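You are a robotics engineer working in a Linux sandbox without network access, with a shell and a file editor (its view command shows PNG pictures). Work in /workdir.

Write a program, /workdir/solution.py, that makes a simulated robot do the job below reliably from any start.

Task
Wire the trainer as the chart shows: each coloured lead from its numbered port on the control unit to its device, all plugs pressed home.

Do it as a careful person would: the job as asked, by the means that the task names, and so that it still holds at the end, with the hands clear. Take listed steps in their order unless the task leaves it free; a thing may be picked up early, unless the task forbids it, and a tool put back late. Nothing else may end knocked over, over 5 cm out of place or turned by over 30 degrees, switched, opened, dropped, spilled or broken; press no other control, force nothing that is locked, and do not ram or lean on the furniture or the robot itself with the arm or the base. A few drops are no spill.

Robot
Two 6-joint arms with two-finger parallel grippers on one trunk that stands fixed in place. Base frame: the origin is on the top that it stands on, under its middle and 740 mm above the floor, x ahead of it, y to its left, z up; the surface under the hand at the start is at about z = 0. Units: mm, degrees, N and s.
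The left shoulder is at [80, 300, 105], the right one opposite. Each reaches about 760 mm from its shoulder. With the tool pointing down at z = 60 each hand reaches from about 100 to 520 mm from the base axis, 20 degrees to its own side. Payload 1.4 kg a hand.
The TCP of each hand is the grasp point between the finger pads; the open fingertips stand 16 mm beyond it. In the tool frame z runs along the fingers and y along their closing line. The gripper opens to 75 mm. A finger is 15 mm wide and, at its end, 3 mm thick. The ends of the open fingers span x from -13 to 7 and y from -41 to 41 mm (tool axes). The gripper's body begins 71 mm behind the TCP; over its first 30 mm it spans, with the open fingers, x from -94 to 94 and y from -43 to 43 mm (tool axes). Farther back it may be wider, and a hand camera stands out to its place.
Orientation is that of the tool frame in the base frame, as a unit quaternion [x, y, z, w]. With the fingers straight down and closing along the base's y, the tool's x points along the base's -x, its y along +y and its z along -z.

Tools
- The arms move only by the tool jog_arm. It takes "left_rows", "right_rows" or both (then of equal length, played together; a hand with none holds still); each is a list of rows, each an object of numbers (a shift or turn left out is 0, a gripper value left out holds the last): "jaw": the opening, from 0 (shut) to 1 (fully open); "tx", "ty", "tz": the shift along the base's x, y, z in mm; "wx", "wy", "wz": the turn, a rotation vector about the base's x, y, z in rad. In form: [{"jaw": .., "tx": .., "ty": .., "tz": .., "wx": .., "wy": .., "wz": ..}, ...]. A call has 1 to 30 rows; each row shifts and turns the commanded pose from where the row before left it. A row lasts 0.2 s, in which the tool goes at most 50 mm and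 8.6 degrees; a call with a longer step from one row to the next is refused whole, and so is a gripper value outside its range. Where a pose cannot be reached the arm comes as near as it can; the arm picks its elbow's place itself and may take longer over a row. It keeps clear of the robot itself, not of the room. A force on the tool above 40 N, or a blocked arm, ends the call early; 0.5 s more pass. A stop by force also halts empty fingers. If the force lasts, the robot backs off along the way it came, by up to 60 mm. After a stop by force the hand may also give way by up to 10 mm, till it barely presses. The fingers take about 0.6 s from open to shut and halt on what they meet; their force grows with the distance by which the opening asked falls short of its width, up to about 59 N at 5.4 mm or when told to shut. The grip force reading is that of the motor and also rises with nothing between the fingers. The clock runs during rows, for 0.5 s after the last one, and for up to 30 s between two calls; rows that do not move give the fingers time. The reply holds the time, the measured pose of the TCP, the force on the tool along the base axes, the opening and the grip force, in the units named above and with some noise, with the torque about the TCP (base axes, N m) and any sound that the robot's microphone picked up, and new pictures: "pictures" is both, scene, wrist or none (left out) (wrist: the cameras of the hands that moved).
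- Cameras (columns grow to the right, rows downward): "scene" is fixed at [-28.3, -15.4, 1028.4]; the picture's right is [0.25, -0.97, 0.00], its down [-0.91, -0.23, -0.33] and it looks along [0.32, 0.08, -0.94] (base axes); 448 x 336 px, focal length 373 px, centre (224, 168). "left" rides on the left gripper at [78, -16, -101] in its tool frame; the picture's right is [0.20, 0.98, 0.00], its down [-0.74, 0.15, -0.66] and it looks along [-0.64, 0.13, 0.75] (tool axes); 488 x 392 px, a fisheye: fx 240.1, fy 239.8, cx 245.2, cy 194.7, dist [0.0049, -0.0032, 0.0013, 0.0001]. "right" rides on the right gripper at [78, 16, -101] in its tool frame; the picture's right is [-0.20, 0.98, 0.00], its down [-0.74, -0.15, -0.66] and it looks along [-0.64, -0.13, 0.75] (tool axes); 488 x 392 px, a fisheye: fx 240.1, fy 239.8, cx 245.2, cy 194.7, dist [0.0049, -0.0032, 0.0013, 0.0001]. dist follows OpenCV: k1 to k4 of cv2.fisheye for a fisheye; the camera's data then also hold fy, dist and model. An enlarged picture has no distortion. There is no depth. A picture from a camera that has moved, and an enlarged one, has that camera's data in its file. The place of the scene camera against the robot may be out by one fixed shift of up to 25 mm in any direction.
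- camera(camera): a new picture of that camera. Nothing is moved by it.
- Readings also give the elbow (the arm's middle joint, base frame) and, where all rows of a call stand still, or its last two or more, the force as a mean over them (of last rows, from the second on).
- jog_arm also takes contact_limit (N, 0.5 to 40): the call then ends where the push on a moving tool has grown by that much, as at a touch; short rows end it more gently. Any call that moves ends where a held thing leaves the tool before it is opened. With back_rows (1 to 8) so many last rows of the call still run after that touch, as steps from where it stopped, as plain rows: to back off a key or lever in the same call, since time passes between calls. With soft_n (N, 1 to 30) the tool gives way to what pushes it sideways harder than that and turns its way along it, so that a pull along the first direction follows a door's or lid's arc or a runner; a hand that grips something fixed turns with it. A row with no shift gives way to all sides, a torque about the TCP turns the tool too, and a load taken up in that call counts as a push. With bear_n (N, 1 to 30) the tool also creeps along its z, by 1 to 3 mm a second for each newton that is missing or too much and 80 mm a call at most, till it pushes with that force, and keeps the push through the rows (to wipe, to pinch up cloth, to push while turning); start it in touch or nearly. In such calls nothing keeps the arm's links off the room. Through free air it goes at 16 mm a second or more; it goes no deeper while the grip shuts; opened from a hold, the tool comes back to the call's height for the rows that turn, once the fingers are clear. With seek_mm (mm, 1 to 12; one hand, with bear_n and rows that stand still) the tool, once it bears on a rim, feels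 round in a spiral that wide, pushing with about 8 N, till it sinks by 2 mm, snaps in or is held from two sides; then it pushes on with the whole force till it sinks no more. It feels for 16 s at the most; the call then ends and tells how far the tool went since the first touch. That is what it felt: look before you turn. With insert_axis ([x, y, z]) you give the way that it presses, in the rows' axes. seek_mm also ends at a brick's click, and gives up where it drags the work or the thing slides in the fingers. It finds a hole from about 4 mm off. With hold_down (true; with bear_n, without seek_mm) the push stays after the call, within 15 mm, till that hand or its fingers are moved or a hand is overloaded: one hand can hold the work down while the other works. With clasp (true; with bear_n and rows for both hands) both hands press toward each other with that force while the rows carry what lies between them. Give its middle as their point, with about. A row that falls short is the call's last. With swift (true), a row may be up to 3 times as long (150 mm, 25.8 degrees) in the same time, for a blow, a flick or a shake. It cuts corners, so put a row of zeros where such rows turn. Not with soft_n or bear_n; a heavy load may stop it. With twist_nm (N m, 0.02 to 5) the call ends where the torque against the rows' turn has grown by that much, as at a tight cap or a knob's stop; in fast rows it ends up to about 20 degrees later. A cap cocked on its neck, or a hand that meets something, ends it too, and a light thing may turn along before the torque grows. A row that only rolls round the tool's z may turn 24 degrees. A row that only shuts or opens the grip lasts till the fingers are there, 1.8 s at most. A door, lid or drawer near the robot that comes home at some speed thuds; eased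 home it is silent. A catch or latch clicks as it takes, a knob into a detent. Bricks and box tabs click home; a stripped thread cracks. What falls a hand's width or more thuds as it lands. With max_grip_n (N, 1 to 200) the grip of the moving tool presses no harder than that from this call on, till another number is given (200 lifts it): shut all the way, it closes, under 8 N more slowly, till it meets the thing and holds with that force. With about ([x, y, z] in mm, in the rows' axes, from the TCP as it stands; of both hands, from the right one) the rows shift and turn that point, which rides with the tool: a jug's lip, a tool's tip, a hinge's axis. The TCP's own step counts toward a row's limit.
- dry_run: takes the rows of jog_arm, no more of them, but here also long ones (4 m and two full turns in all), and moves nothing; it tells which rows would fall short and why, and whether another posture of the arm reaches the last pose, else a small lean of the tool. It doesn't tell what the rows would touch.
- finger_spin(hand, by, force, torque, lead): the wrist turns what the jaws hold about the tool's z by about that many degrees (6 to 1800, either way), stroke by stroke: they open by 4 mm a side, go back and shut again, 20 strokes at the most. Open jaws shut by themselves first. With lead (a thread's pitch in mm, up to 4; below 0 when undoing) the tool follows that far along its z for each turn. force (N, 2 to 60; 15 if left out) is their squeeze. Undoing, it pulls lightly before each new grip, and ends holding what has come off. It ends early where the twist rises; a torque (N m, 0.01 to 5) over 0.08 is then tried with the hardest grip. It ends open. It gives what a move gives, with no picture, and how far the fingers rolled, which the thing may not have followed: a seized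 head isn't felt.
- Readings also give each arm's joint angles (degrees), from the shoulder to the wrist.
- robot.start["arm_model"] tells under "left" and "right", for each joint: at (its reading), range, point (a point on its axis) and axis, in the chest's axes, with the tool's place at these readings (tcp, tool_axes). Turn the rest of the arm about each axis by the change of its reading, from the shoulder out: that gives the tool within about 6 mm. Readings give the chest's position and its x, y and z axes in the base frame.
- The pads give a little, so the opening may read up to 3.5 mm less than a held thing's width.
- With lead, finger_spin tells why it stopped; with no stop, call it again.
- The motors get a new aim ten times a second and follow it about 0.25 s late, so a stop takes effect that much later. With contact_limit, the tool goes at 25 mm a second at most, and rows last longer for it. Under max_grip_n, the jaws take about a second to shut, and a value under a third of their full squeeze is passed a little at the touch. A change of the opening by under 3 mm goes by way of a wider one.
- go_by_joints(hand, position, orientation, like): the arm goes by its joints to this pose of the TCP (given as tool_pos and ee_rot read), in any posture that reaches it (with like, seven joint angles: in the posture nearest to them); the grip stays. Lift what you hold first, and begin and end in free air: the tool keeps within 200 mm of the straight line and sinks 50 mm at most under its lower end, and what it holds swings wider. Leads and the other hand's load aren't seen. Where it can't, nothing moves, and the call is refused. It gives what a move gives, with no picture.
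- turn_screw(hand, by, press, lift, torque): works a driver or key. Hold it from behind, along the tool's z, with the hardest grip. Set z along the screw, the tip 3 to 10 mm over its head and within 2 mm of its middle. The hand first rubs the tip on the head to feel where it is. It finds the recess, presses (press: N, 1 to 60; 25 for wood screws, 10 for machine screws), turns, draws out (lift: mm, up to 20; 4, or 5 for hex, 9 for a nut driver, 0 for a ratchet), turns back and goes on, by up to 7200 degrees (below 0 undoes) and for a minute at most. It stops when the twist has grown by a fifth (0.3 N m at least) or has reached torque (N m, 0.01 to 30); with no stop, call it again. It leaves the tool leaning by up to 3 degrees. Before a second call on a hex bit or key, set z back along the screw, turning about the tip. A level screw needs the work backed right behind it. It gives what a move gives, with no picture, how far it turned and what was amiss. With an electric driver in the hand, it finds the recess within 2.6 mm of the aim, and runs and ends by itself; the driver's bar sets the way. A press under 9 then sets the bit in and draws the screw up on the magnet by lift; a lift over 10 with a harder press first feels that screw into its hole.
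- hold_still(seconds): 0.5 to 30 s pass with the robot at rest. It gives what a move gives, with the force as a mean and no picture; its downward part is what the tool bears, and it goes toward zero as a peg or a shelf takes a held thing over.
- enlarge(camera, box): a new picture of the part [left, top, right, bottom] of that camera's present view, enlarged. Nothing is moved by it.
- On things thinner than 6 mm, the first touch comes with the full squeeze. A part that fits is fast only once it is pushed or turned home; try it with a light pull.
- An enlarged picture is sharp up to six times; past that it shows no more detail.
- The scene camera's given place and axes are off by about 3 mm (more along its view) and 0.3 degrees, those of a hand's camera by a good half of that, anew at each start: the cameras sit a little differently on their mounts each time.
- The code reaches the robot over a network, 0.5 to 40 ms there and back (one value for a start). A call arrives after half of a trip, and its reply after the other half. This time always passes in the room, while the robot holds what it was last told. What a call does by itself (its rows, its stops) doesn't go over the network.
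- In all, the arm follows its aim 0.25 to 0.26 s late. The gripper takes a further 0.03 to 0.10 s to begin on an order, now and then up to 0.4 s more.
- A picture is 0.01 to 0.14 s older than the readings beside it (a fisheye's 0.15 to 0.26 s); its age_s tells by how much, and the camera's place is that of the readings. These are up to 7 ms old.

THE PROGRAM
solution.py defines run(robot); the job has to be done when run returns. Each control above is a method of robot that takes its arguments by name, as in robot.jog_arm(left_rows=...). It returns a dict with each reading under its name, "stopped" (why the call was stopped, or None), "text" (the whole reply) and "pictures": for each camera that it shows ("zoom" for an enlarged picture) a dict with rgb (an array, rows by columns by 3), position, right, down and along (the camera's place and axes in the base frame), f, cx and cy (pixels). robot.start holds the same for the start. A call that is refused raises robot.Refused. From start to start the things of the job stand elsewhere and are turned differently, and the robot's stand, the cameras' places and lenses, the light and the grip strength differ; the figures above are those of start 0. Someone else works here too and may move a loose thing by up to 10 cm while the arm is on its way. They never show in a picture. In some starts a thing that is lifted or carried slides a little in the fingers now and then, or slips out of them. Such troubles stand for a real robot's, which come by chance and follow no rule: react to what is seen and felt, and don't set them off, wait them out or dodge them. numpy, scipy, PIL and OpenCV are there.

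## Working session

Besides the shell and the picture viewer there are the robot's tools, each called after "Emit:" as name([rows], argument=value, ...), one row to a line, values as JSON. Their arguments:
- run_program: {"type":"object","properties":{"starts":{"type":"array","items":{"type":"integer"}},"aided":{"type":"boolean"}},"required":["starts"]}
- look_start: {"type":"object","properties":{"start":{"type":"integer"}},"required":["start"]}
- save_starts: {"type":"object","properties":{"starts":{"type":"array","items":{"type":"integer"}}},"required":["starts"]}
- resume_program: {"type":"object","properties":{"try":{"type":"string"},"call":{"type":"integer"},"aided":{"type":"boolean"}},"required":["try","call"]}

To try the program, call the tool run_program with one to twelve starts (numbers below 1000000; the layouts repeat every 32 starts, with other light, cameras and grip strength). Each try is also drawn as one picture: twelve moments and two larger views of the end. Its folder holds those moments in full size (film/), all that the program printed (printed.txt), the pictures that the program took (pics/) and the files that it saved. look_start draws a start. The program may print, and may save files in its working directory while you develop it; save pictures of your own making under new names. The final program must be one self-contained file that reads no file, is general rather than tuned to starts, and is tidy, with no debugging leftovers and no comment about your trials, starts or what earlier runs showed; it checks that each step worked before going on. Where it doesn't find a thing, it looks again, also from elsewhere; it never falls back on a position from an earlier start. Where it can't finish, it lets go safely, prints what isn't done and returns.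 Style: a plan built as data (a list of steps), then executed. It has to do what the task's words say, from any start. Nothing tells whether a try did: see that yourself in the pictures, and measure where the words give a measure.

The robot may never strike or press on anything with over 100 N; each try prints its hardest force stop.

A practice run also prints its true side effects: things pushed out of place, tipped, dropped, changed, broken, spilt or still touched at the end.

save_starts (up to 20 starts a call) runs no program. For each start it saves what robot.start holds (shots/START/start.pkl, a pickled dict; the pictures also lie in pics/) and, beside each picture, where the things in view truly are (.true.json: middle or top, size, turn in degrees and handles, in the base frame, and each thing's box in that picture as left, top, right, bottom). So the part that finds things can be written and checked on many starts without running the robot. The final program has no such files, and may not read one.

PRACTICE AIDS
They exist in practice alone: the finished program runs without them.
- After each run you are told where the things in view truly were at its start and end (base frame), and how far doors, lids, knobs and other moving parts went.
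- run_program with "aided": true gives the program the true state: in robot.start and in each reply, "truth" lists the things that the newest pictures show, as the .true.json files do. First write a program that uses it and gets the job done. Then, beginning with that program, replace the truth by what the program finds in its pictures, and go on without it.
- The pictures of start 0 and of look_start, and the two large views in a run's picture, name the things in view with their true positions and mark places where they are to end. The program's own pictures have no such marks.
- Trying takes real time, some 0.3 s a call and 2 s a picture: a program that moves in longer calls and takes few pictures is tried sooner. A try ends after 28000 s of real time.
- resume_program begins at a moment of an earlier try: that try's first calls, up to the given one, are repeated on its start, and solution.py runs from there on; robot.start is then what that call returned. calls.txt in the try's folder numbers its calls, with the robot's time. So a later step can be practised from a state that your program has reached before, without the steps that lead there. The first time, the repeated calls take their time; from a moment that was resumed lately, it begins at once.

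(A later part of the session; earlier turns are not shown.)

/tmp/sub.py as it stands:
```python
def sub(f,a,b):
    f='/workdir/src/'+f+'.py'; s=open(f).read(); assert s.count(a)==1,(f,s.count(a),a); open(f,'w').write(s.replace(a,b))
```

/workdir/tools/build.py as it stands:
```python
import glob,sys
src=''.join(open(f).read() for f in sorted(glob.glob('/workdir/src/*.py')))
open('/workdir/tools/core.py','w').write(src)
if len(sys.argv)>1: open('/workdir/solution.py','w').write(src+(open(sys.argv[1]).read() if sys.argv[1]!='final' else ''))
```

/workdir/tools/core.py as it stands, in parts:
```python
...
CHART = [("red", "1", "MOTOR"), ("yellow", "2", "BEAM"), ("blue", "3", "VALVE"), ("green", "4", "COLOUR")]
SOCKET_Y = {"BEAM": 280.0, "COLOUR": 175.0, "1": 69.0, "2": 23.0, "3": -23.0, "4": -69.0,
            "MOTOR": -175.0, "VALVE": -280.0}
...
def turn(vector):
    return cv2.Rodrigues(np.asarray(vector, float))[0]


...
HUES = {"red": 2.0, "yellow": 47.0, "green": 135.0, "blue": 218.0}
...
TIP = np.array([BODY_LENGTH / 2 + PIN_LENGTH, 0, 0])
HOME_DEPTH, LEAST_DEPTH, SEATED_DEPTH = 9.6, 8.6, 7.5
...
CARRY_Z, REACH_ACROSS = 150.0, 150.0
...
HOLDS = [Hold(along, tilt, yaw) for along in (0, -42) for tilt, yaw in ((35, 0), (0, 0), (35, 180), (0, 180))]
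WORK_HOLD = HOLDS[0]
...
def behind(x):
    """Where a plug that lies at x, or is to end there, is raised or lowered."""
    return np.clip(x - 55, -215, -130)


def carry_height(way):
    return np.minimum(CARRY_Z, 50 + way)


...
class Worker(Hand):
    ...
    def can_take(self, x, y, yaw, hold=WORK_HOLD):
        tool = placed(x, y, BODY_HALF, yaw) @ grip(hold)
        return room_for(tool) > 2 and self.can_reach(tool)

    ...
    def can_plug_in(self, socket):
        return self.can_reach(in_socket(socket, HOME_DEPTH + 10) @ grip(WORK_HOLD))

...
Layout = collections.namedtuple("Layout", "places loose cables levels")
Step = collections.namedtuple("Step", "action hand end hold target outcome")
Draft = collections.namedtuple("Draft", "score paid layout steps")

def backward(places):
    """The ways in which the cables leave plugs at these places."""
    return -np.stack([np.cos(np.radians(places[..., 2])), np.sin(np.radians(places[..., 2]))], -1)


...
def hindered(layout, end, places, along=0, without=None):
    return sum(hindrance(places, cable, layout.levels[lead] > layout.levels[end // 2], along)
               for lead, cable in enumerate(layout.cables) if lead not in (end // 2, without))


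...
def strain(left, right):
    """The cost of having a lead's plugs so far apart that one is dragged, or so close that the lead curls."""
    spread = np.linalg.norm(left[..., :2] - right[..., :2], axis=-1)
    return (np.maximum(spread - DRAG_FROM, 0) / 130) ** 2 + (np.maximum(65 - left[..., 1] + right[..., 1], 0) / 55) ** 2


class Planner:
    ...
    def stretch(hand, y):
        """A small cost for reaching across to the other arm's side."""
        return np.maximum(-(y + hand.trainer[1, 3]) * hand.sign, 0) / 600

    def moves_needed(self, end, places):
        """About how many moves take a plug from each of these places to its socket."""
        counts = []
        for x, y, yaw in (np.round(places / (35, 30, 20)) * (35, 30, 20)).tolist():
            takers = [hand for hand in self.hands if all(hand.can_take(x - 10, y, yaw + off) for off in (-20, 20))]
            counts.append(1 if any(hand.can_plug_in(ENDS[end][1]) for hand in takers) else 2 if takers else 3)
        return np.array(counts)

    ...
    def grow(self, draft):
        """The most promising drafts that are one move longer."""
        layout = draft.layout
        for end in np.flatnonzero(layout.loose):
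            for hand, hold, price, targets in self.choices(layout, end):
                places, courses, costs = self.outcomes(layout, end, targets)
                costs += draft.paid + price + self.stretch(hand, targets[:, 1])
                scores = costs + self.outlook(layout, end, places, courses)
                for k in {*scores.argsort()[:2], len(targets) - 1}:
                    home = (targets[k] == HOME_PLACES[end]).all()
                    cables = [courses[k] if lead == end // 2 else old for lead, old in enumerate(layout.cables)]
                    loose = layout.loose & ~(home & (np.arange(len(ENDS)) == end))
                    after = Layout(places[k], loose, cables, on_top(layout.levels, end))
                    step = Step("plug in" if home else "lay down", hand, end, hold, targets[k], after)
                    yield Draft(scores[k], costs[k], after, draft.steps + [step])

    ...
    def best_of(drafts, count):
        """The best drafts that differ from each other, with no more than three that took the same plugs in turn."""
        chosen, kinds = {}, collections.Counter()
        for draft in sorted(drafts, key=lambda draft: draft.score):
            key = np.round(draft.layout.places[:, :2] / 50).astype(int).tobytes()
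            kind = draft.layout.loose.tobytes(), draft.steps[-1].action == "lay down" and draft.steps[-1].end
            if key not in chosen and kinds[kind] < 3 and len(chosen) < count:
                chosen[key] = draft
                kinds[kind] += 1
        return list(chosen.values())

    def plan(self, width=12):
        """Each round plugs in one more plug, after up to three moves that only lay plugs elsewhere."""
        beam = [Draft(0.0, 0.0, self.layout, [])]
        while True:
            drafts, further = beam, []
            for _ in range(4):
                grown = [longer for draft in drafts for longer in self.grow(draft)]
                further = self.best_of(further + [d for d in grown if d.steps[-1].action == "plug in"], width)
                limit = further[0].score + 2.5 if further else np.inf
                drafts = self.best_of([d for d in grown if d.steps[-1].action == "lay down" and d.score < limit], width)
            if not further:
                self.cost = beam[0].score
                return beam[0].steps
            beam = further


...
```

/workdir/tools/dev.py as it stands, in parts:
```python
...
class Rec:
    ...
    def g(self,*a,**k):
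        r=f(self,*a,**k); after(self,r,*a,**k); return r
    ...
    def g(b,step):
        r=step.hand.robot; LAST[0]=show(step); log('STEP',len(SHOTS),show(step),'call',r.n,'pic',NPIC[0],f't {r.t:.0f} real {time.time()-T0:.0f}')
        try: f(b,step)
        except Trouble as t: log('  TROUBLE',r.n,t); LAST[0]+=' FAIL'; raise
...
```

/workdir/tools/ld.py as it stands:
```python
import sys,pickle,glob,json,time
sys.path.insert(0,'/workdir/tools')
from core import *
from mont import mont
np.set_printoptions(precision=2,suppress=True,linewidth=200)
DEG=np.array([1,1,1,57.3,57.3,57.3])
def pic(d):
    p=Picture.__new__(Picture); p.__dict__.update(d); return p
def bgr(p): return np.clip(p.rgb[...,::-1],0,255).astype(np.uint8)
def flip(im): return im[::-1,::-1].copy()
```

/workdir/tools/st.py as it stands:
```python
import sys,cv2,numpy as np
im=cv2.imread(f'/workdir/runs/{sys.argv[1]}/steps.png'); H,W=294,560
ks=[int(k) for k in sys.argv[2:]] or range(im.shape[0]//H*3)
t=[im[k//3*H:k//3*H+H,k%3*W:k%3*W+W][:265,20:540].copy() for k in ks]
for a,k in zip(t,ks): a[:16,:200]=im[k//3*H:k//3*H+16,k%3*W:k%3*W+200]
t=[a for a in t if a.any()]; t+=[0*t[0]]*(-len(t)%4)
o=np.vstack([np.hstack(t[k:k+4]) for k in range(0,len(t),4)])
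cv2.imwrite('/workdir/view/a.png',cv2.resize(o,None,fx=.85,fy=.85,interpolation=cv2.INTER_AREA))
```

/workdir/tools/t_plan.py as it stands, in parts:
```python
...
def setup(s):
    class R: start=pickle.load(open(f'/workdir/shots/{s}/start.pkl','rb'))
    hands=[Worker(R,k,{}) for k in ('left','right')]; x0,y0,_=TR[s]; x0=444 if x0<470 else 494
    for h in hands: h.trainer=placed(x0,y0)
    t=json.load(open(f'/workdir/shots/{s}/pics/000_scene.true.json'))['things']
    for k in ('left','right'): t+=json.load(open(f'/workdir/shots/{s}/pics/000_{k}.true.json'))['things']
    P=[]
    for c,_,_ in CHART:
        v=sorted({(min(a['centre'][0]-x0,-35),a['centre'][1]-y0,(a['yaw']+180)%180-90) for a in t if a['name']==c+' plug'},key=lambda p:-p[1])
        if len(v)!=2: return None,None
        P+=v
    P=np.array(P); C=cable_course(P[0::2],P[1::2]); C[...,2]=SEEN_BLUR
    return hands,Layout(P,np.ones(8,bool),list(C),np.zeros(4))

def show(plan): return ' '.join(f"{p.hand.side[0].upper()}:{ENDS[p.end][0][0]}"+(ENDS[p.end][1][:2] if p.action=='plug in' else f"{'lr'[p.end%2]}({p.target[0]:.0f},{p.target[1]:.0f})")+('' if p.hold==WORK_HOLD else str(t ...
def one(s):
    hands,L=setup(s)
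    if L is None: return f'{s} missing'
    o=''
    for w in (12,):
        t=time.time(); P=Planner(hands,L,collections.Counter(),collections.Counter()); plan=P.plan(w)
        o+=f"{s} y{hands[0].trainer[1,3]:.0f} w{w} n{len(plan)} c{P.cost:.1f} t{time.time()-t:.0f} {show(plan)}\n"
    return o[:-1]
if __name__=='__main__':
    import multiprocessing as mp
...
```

View /workdir/view/a.png

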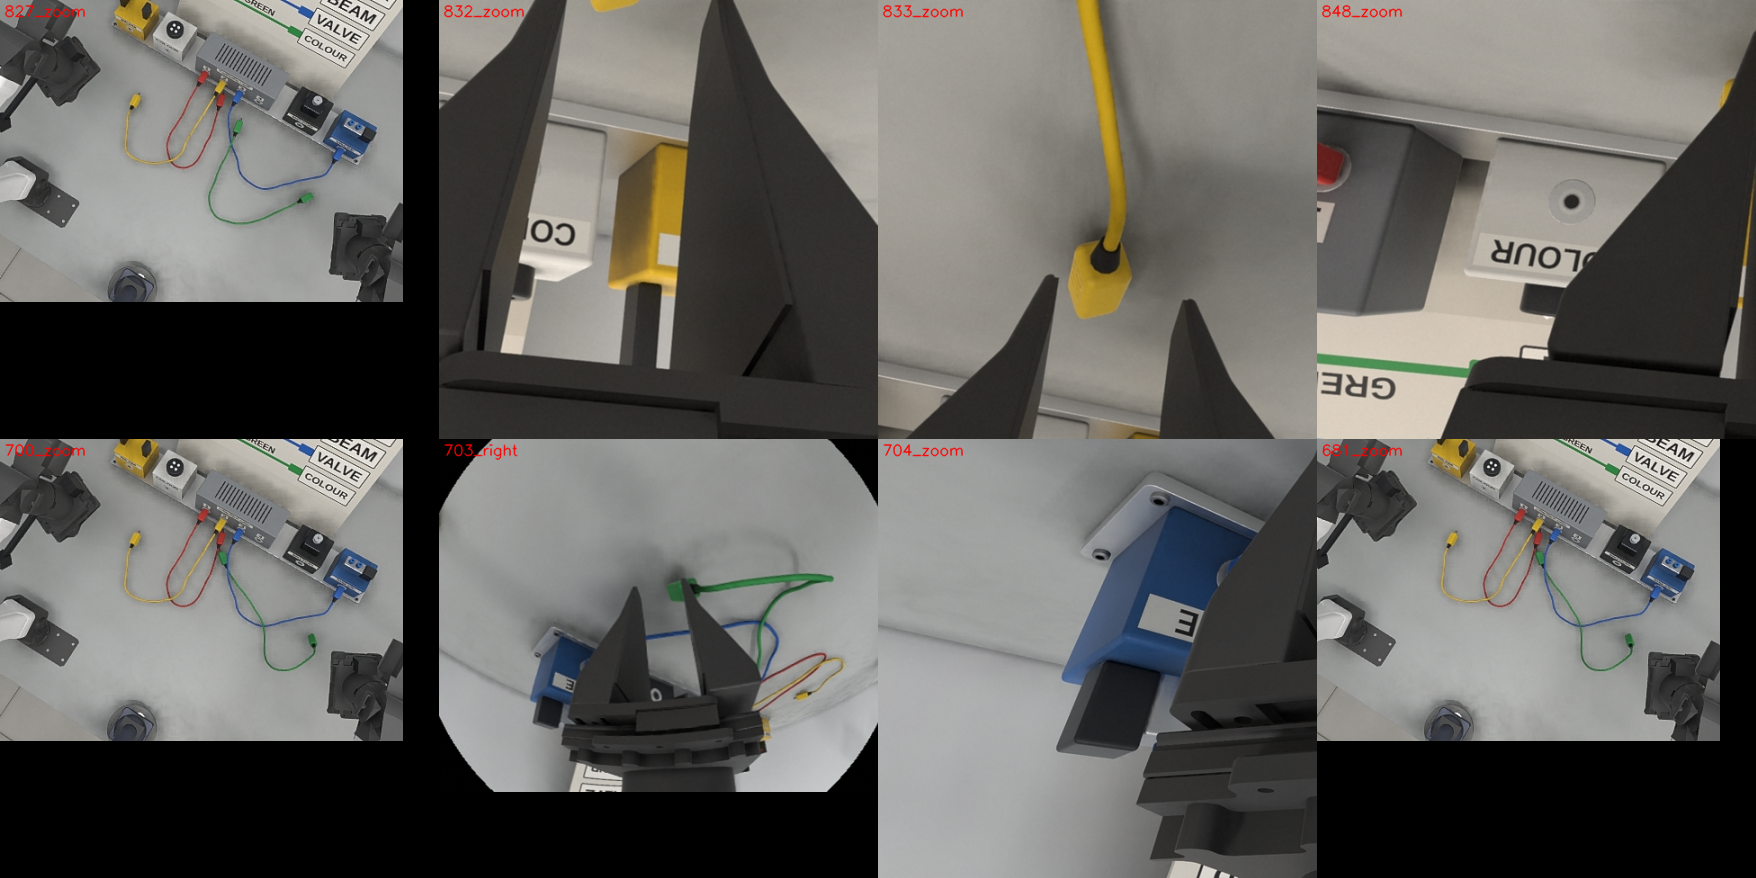

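```bash
cd /workdir
cat > src/g_plan.py <<'E'


# ---------------------------------------------------------------- planning

# The two ends of a lead follow each other, the left one first, so `end ^ 1` is the other end.
ENDS = [(colour, socket) for colour, *sockets in CHART for socket in sorted(sockets, key=SOCKET_Y.get, reverse=True)]
HOME_PLACES = np.array([(HOME_DEPTH - TIP[0], SOCKET_Y[socket], 0) for _, socket in ENDS])
SPOTS = np.array([(x, y, 0.0) for x in range(-175, -60, 35) for y in range(-300, 301, 30)])
CABLE_LENGTH, DRAG_FROM, TAUT_AT = 380.0, 240.0, 300.0
SEEN_BLUR, FORESEEN_BLUR = 3.0, 8.0

# A place is x, y and heading of a plug. A cable is a list of x, y and blur in mm.
# `under[a, b]` tells that lead a may pass under lead b, if they touch.
Lead = collections.namedtuple("Lead", "places loose cable homes")
Layout = collections.namedtuple("Layout", "places loose cables under")
Step = collections.namedtuple("Step", "action hand end hold target outcome")
Draft = collections.namedtuple("Draft", "score paid layout steps")


def leads_of(layout):
    return [Lead(layout.places[2 * k:2 * k + 2], layout.loose[2 * k:2 * k + 2], cable, HOME_PLACES[2 * k:2 * k + 2])
            for k, cable in enumerate(layout.cables)]


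def backward(places):
    """The ways in which the cables leave plugs at these places."""
    return -np.stack([np.cos(np.radians(places[..., 2])), np.sin(np.radians(places[..., 2]))], -1)


def cable_course(a, b):
    """Where cables are expected to lie between plugs at the places a and b."""
    ways = backward(a), backward(b)
    boots = [end[:, :2] + 26 * way for end, way in zip((a, b), ways)]
    gap = np.linalg.norm(boots[1] - boots[0], axis=1, keepdims=True)
    slack = 0.6 * np.sqrt(np.maximum(CABLE_LENGTH ** 2 - gap ** 2, 0))
    inward = 0.36 * np.clip((gap - 90) / 150, 0, 1) * (boots[1] - boots[0])
    t = np.linspace(0, 1, 24)[:, None, None]
    curve = ((1 - t) ** 3 * boots[0] + 3 * (1 - t) ** 2 * t * (boots[0] + slack * ways[0] + inward)
             + 3 * (1 - t) * t ** 2 * (boots[1] + slack * ways[1] - inward) + t ** 3 * boots[1])
    points = np.concatenate([a[None, :, :2], curve, b[None, :, :2]]).swapaxes(0, 1)
    return np.dstack([points, np.full(points.shape[:2], FORESEEN_BLUR)])


def offsets_to(points, others):
    """The x and y offsets from each point to each of the others."""
    return [others[..., None, :, k] - points[..., k, None] for k in (0, 1)]


def nearness(points, others, reach, blur):
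    """Rises from 0 to 1 as each point comes within reach of one of the others."""
    x, y = offsets_to(points, others)
    return expit((reach - np.sqrt((x * x + y * y).min(-1, initial=1e6))) / blur)


def touching(lead, other):
    """Whether the cable of one lead touches that of another, of which there may be many outcomes."""
    blur = lead.cable[:, 2].max(initial=0) + other.cable[..., 2].max(initial=0)
    gaps = cdist(lead.cable[:, :2], other.cable[..., :2].reshape(-1, 2)).min(0, initial=99)
    return gaps.reshape(other.cable.shape[:-1]).min(-1, initial=99) < 4.5 + blur / 2


def hindrance(places, other, covers, along=0):
    """The cost of taking plugs beside another lead. If that covers their cables close behind them, it also snags."""
    pinch, blur = places[..., :2] - along * backward(places), other.cable[..., 2].max(initial=SEEN_BLUR)
    boots = other.places[..., :2] + np.where(other.loose, 12, 35)[..., None] * backward(other.places)
    by_plugs = 3 * nearness(pinch, np.concatenate([other.places[..., :2], boots], -2), 25, blur)
    by_cable = np.where(covers | (along != 0), 3, 1) * nearness(pinch, other.cable, 16, blur)
    return np.maximum(by_plugs, by_cable) + covers * nearness(places[..., :2] + 38 * backward(places), other.cable, 16, blur)


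def flanks(places, lead):
    """Whether each place lies within a lead's loop, and else on which side of it: left is 1 and right is -1."""
    (x, y), (plug_x, plug_y) = offsets_to(places, lead.cable), offsets_to(places, lead.places)
    left, right = [((abs(x) < 12) & (side * y > 0)).any(-1) | ((plug_x < 12) & (side * plug_y > 0)).any(-1)
                   for side in (1, -1)]
    return left & right, 1 * right - left


def tangling(lower, upper, goals):
    """Whether carrying the two plugs of a covered lead to these goals crosses the upper lead, and what it costs.

    It drags the upper lead along, and hooks round it if only one of the two plugs lies within its loop.
    """
    (inside, side), (goal_inside, goal_side) = flanks(lower.places, upper), flanks(goals, upper)
    crosses = (inside != goal_inside) | (side * goal_side < 0)
    hooks, movable = inside[..., :1] != inside[..., 1:], upper.loose.any(-1, keepdims=True)
    return crosses, np.where(crosses, 2 + 3 * hooks + 1.5 * movable, 0.3 + 0.3 * movable)


def clash(lead, other, covered):
    """About what another lead, as it lies now, adds to the cost of wiring this one."""
    if not lead.loose.any():
        return 0
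    covered, movable = np.asarray(covered)[..., None], other.loose.any(-1, keepdims=True)
    taking = hindrance(lead.places, other, covered) * np.where(movable, 0.6, 1)
    carrying = covered * tangling(lead, other, lead.homes)[1]
    return (taking * lead.loose).sum(-1) + (carrying * lead.loose).max(-1)


def strain(left, right):
    """The cost of having a lead's plugs so far apart that one is dragged, or so close that the lead curls."""
    spread = np.linalg.norm(left[..., :2] - right[..., :2], axis=-1)
    return (np.maximum(spread - DRAG_FROM, 0) / 130) ** 2 + (np.maximum(65 - left[..., 1] + right[..., 1], 0) / 30) ** 2


class Planner:
    """A beam search for the order of moves that wires all leads without burying or tangling one."""

    def __init__(self, hands, layout, setbacks, detours):
        self.hands, self.layout, self.setbacks, self.detours = hands, layout, setbacks, detours
        self.spots = {hand: np.array([hand.can_take(*spot) for spot in SPOTS.tolist()]) for hand in hands}

    @staticmethod
    def stretch(hand, y):
        """A small cost for reaching across to the other arm's side."""
        return np.maximum(-(y + hand.trainer[1, 3]) * hand.sign, 0) / 600

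    @staticmethod
    def surely_takes(hand, x, y, yaw):
        """Whether a hand can take a plug that is expected about there."""
        return all(hand.can_take(round(x / 35) * 35 - 10, round(y / 30) * 30, round(yaw / 20) * 20 + off) for off in (-20, 20))

    def moves_needed(self, end, places):
        """About how many moves take a plug from each of these places to its socket."""
        takers = [[hand for hand in self.hands if self.surely_takes(hand, *place)] for place in places.tolist()]
        return np.array([1 if any(hand.can_plug_in(ENDS[end][1]) for hand in hands) else 2 if hands else 3 for hands in takers])

    def price(self, layout, end, hand, hold):
        """The cost of taking a plug with this hand and hold: infinite if it cannot."""
        x, y, yaw = place = layout.places[end]
        if (place == self.layout.places[end]).all():
            able = hand.can_take(round(x), round(y), round(yaw), hold)
        else:
            able = hold == WORK_HOLD and self.surely_takes(hand, x, y, yaw)
        if not able:
            return np.inf
        unmoved = np.linalg.norm(place[:2] - self.layout.places[end, :2]) < 40
        return (1 + 0.6 * (hold != WORK_HOLD) + self.stretch(hand, y) + unmoved * self.setbacks[end, hand.side, hold.along]
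                + hindered(layout, end, place[None], hold.along)[0])

    def choices(self, layout, end):
        """The ways to move a plug: a hold and targets, with the best hand and its price for each target.

        Holds other than the working one only lay the plug nearby, to turn it or to free it.
        """
        place, targets = layout.places[end], np.vstack([SPOTS, HOME_PLACES[end]])
        prices = [self.price(layout, end, hand, WORK_HOLD) for hand in self.hands]
        totals = np.array([np.where(np.r_[self.spots[hand], hand.can_plug_in(ENDS[end][1])],
                                    price + self.stretch(hand, targets[:, 1]), np.inf)
                           for hand, price in zip(self.hands, prices)])
        able = totals.min(0) < np.inf
        if able.any():
            yield WORK_HOLD, targets[able], totals.argmin(0)[able], totals.min(0)[able]
        for hold, (index, hand) in itertools.product(HOLDS[1:] if min(prices) > 2.5 else [], enumerate(self.hands)):
            price = self.price(layout, end, hand, hold)
            if price < min(prices):
                near = SPOTS[np.linalg.norm(SPOTS[:, :2] - place[:2], axis=1) < 130, :2].tolist()
                targets = [(*spot, heading) for heading in ((-100, 100) if hold.yaw else (0,)) for spot in near
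                           if abs(wrapped(heading + hold.yaw) - wrapped(place[2] + hold.yaw)) < 150
                           and hand.can_take(*spot, heading, hold)]
                if targets:
                    yield hold, np.array(targets, float), [index] * len(targets), price

    def outcomes(self, layout, end, targets):
        """For each target of a plug: how its lead then lies, and what the move costs apart from other leads."""
        lead, mate = leads_of(layout)[end // 2], layout.places[end ^ 1]
        places = np.repeat(lead.places[None], len(targets), 0)
        places[:, end % 2] = targets
        way, home = np.linalg.norm(targets[:, :2] - layout.places[end, :2], axis=1), (targets == HOME_PLACES[end]).all(1)
        idle = (way < 45) & (abs(targets[:, 2] - layout.places[end, 2]) < 35)
        detours = self.detours[end] * (layout.loose == self.layout.loose).all()
        cost = strain(places[:, 0], places[:, 1]) + way / 3000 + 0.3 * (targets[:, 0] < -150) + 2 * idle * ~home
        span = np.linalg.norm(mate[:2] - np.c_[behind(targets[:, 0]), targets[:, 1]], axis=1)
        if layout.loose[end ^ 1]:
            excess = span - DRAG_FROM - 0.9 * (CARRY_Z - carry_height(way))
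            drag = unit(np.c_[np.full(len(targets), -230), targets[:, 1]] - mate[:2]) * np.maximum(excess, 0)[:, None]
            turned = np.clip(excess / 60 + 0.8, 0, 1) * (45 * np.sign(mate[1] - targets[:, 1]) - mate[2])
            places[:, 1 - end % 2] += np.c_[drag, turned]
            track = mate[:2] + drag[:, None] * np.array([0.4, 0.7, 1.0, 1.3])[:, None]
            plugs = layout.places[layout.loose & (np.arange(len(ENDS)) // 2 != end // 2)]
            cost += (excess > 10) * nearness(track, plugs, 35, FORESEEN_BLUR).max(1)
        else:
            cost = np.where(home, 0, cost + 9 * (span > TAUT_AT))
        loose = lead.loose & ~np.outer(home, np.arange(2) == end % 2)
        return Lead(places, loose, cable_course(places[:, 0], places[:, 1]), lead.homes), cost + 0.4 * detours * ~home

    def outlook(self, index, lead):
        """About what is left to pay for a lead by itself, for each of its outcomes."""
        places, loose = lead.places.reshape(-1, 2, 3), lead.loose.reshape(-1, 2)
        moves = sum(self.moves_needed(2 * index + k, places[:, k]) * loose[:, k] for k in (0, 1) if loose[:, k].any())
        first = np.minimum(strain(lead.homes[0], places[:, 1]), strain(places[:, 0], lead.homes[1]))
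        return moves + np.minimum(first, 1.3) * loose.all(1)

    def grow(self, draft):
        """The most promising drafts that are one move longer."""
        layout, leads = draft.layout, leads_of(draft.layout)
        covered = layout.under & [[touching(a, b) for b in leads] for a in leads]
        left = np.array([[self.outlook(a, lead)[0] if a == b else clash(lead, other, covered[a, b])
                          for b, other in enumerate(leads)] for a, lead in enumerate(leads)])
        for end in np.flatnonzero(layout.loose):
            mine = end // 2
            others = [index for index in range(len(leads)) if index != mine]
            for hold, targets, hands, prices in self.choices(layout, end):
                lead, costs = self.outcomes(layout, end, targets)
                under = np.repeat(layout.under[None], len(targets), 0)
                ahead = self.outlook(mine, lead) + left[np.ix_(others, others)].sum()
                for other in others:
                    crosses, cost = (part[:, end % 2] for part in tangling(leads[mine], leads[other], targets[:, None]))
                    costs += covered[mine, other] * cost
                    under[:, mine, other] = covered[mine, other] & ~crosses
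                    under[:, other, mine] |= ~under[:, mine, other]
                    touches = touching(leads[other], lead)
                    ahead += clash(lead, leads[other], touches & under[:, mine, other])
                    ahead += clash(leads[other], lead, touches & under[:, other, mine])
                costs += draft.paid + prices
                for k in {*(costs + ahead).argsort()[:2], len(targets) - 1}:
                    after = Layout(layout.places.copy(), layout.loose.copy(), list(layout.cables), under[k])
                    after.places[2 * mine:2 * mine + 2], after.loose[end] = lead.places[k], lead.loose[k, end % 2]
                    after.cables[mine] = lead.cable[k]
                    step = Step("lay down" if after.loose[end] else "plug in", self.hands[hands[k]], end, hold, targets[k], after)
                    yield Draft(costs[k] + ahead[k], costs[k], after, draft.steps + [step])

    @staticmethod
    def best_of(drafts, count):
        """The best drafts that differ from each other, with no more than three that took the same plugs in turn."""
        chosen, kinds = {}, collections.Counter()
        for draft in sorted(drafts, key=lambda draft: draft.score):
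            key = np.round(draft.layout.places[:, :2] / 50).astype(int).tobytes()
            kind = draft.layout.loose.tobytes(), draft.steps[-1].action == "lay down" and draft.steps[-1].end
            if key not in chosen and kinds[kind] < 3 and len(chosen) < count:
                chosen[key] = draft
                kinds[kind] += 1
        return list(chosen.values())

    def plan(self, width=12):
        """Each round plugs in one more plug, after up to three moves that only lay plugs elsewhere."""
        beam = [Draft(0.0, 0.0, self.layout, [])]
        while True:
            drafts, further = beam, []
            for _ in range(4):
                grown = [longer for draft in drafts for longer in self.grow(draft)]
                further = self.best_of(further + [d for d in grown if d.steps[-1].action == "plug in"], width)
                limit = further[0].score + 2.5 if further else np.inf
                drafts = self.best_of([d for d in grown if d.steps[-1].action == "lay down" and d.score < limit], width)
            if not further:
                self.cost = beam[0].score
                return beam[0].steps
            beam = further
E
python3 - <<'E'
import sys; sys.path.insert(0,'/tmp')
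from sub import sub
sub('g_plan','''def flanks(places, lead):''','''def hindered(layout, end, places, along=0):
    covers = layout.under[end // 2] & ~layout.under[:, end // 2]
    return sum(hindrance(places, other, covers[k], along) for k, other in enumerate(leads_of(layout)) if k != end // 2)


def flanks(places, lead):''')
sub('a_base','''def unit(vectors):''','''def wrapped(degrees):
    return (degrees + 180) % 360 - 180


def unit(vectors):''')
sub('d_plug','off = abs((hue - HUES[colour] + 180) % 360 - 180)','off = abs(wrapped(hue - HUES[colour]))')
E
python3 tools/build.py; cd tools; sed -i 's/list(C),np.zeros(4))/list(C),~np.eye(4,dtype=bool))/' t_plan.py; time OMP_NUM_THREADS=1 python3 t_plan.py $(seq 0 15)
```

```text
0 y40 w12 n15 c20.5 t16 L:r1 L:gl(-140,90) R:g4 R:rMO L:br(-70,0) L:gCO R:br(-105,-90) L:b3 R:yr(-105,-300) R:yl(-175,-120) R:bVA R:yr(-105,-180) L:yl(-105,90) R:y2 L:yBE
1 y-56 w12 n15 c20.9 t21 R:gr(-140,-150) L:r1 L:gCO L:gr(-140,90) R:rMO R:g4 R:yl(-105,90) R:y2 L:yl(-140,180) L:br(-105,90) L:yBE L:bl(-105,180) R:br(-105,-90) L:b3 R:bVA
2 y38 w12 n12 c24.1 t11 L:rr(-140,0) L:r1 L:gCO R:rMO L:g4 L:bl(-105,270) L:br(-105,-90) L:b3 R:yr(-140,-240) L:yBE R:bVA L:y2
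3 y56 w12 n16 c20.7 t14 L:gl(-140,0) L:bl(-70,300) R:g4 R:rMO L:rl(-140,-90) L:gCO L:r1 R:yl(-105,-90) R:yr(-105,-240) L:yl(-105,90) L:y2 L:yBE L:br(-105,180)(-42, 0, 0) L:br(-105,-90) L:b3 R:bVA
4 y-9 w12 n15 c25.3 t19 R:rr(-175,-60) L:gCO L:g4 R:rMO R:r1 L:br(-105,60)(-42, 35, 0) R:br(-105,-90) L:b3 R:br(-70,-120) R:yl(-105,0) R:bVA R:yr(-140,-60) L:yl(-140,180) L:y2 L:yBE
5 y-98 w12 n14 c21.6 t12 R:yr(-140,-300) R:rMO R:r1 R:gCO R:g4 R:br(-105,-90) R:b3 R:yl(-105,-210) R:yl(-140,-240) R:bVA R:yr(-70,-300) R:yl(-105,90) R:y2 L:yBE
6 y83 w12 n11 c18.9 t22 L:rl(-140,180) L:g4 L:r1 L:gCO L:rMO R:yl(-105,60) L:y2 L:br(-140,-60) L:b3 R:bVA L:yBE
7 y-23 w12 n13 c18.4 t19 R:g4 R:rr(-140,-90) L:r1 L:gCO R:rMO R:yl(-105,90) L:br(-175,120) R:y2 L:yBE L:bl(-105,180) R:br(-105,-90) L:b3 R:bVA
8 y-106 w12 n15 c20.5 t21 R:r1 R:gr(-105,-150) R:gl(-140,90) R:g4 R:rMO L:br(-105,180) L:gCO L:bl(-140,270) R:br(-105,-90) R:b3 R:yl(-140,-240) R:bVA R:yl(-105,90) R:y2 L:yBE
9 y108 w12 n12 c16.9 t12 L:gCO L:gr(-140,90) L:r1 L:rMO L:g4 L:br(-105,-90) L:bl(-105,180) L:b3 L:yl(-105,90) L:y2 L:yBE R:bVA
10 y-9 w12 n12 c20.6 t13 L:r1 L:gCO L:g4 L:br(-140,-90) L:b3 R:bVA L:rr(-140,-60)(-42, 35, 0) R:yl(-105,30) L:yl(-105,90) R:y2 L:yBE R:rMO
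11 y-16 w12 n14 c20.2 t21 R:rMO R:rl(-140,-120) L:gCO L:g4 R:r1 L:bl(-140,240) L:br(-105,-90) R:b3 R:br(-105,-180) R:yl(-105,-90) R:bVA R:yl(-105,90) R:y2 L:yBE
12 y-17 w12 n13 c25.3 t11 R:gr(-140,-120) L:gCO R:yr(-140,-300) L:r1 L:g4 R:rMO L:br(-140,60) R:bVA R:b3 R:yr(-70,-240) R:yl(-105,90) R:y2 L:yBE
13 y-18 w12 n14 c19.3 t16 R:g4 R:rMO R:rl(-140,-90) L:gCO R:r1 R:yl(-105,90) R:y2 L:bl(-140,240) L:yl(-70,120) L:br(-105,0) L:yBE R:br(-105,-90) R:b3 R:bVA
14 y-26 w12 n11 c21.9 t23 R:yl(-105,-210) R:rMO R:r1 L:gCO L:g4 L:br(-105,-90) R:b3 R:bVA R:yl(-105,90) R:y2 L:yBE
15 y-90 w12 n16 c20.2 t17 R:rr(-140,0) L:r1 R:gCO R:gr(-140,90) R:rMO R:g4 L:br(-70,0) R:br(-105,-90) R:b3 R:yl(-105,-300) R:bVA R:yl(-105,-180) R:yr(-140,-270) R:yl(-105,90) R:y2 L:yBE
real	2m18.621s
user	4m28.636s
sys	0m0.359s
```

```bash
cd /workdir/tools && cat > t_draw.py <<'E'
from t_plan import *
COL=[(40,40,220),(0,190,230),(220,90,30),(50,160,40)]
def draw(L,label):
    im=np.full((115,222,3),235,np.uint8)
    f=lambda p:(int((111-p[1]/3)*16),int((12-p[0]/3)*16))
    for k in np.argsort(-L.under.sum(1),kind='stable'):
        c=L.cables[k]
        for a,b in zip(c,c[1:]): cv2.line(im,f(a),f(b),COL[k],1,cv2.LINE_AA,4)
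        for e in (2*k,2*k+1): cv2.circle(im,f(L.places[e]),48,COL[k],-1 if L.loose[e] else 1,cv2.LINE_AA,4)
    cv2.putText(im,label,(1,112),0,.36,(0,0,0),1,cv2.LINE_AA); im[:,-1]=0; im[-1]=0
    return im
def one(s):
    hands,L=setup(s); P=Planner(hands,L,collections.Counter(),collections.Counter())
    paid={}; g=P.grow
    def grow(d):
        for n in g(d): paid[id(n.steps[-1])]=(n.paid-d.paid,n); yield n
    P.grow=grow
    t=time.time(); plan=P.plan(int(sys.argv[1]))
    ims=[draw(L,f'start {s} {P.cost:.1f} {time.time()-t:.0f}s')]+[draw(p.outcome,show([p])[:18]+f' {paid[id(p)][0]:.1f}') for p in plan]
    ims=(ims+[0*ims[0]]*16)[:16]
    return np.vstack([np.hstack(ims[:8]),np.hstack(ims[8:])])
if __name__=='__main__':
    import multiprocessing as mp
    cv2.imwrite('/workdir/view/a.png',np.vstack(mp.Pool(2).map(one,map(int,sys.argv[2:]),1)))
E
OMP_NUM_THREADS=1 python3 t_draw.py 12 0 1 2 4 5 8
```

```text
(no output)
```

View /workdir/view/a.png

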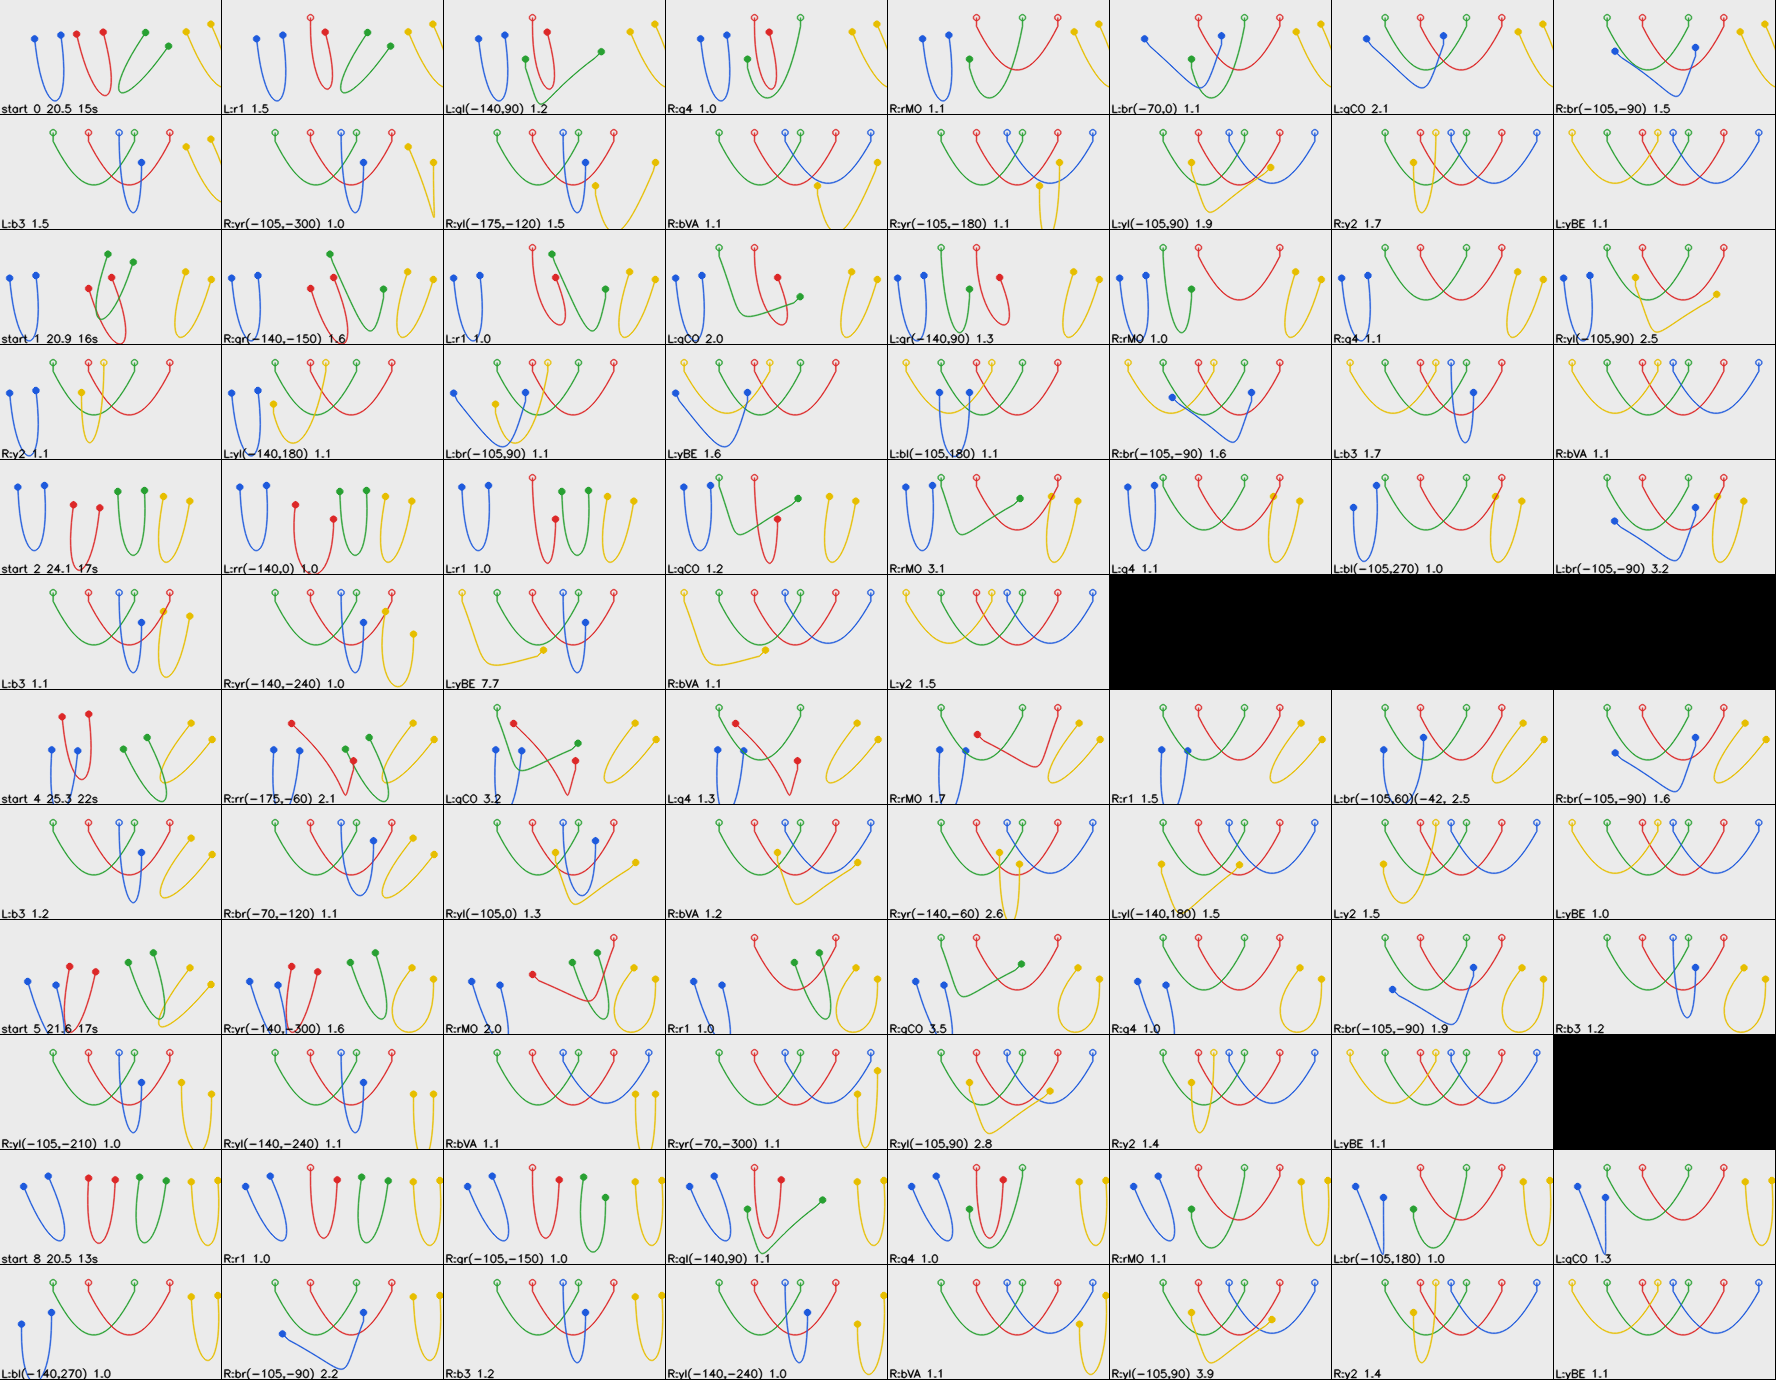

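```bash
cd /workdir && python3 - <<'E'
import sys; sys.path.insert(0,'/tmp')
from sub import sub
G='g_plan'
sub(G,'''    inward = 0.36 * np.clip((gap - 90) / 150, 0, 1) * (boots[1] - boots[0])
''','''    inward = 0.36 * np.clip((gap - 90) / 150, 0, 1) * (boots[1] - boots[0])
    inward[:, 1] += 0.8 * np.maximum(100 - abs(a[:, 1] - b[:, 1]), 0)
''')
sub(G,'.min(-1, initial=99) < 4.5 + blur / 2','.min(-1, initial=99) < 1.4 * blur')
sub(G,'''def strain(left, right):''','''def coming_clash(lead, index):
    """About what it costs if the lead with this index is wired while this one lies as it does."""
    return 2.5 * np.tanh(clash(lead, WIRED[index], touching(WIRED[index], lead)) / 2.5)


def strain(left, right):''')
sub(G,'''class Planner:''','''WIRED = leads_of(Layout(HOME_PLACES, np.zeros(len(ENDS), bool), cable_course(HOME_PLACES[::2], HOME_PLACES[1::2]), None))
ORDERS = np.array([np.greater.outer(ranks, ranks) for ranks in itertools.permutations(range(len(CHART)))])


class Planner:''')
sub(G,'''        for end in np.flatnonzero(layout.loose):
            mine = end // 2
''','''        coming = np.array([[coming_clash(lead, b) if a != b and other.loose.any() else 0.0
                            for b, other in enumerate(leads)] for a, lead in enumerate(leads)])
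        for end in np.flatnonzero(layout.loose):
            mine = end // 2
''')
sub(G,'''                under = np.repeat(layout.under[None], len(targets), 0)
''','''                under, later = (np.repeat(table[None], len(targets), 0) for table in (layout.under, coming))
                later[~lead.loose.any(1), :, mine] = 0
''')
sub(G,'''                costs += draft.paid + prices
''','''                    later[:, mine, other] = coming_clash(lead, other) if leads[other].loose.any() else 0
                ahead += np.tensordot(later, ORDERS, [(1, 2), (1, 2)]).min(1)
                costs += draft.paid + prices
''')
E
python3 tools/build.py; cd tools; OMP_NUM_THREADS=1 python3 t_draw.py 10 0 1 2 4 5 8
```

```text
(no output)
```

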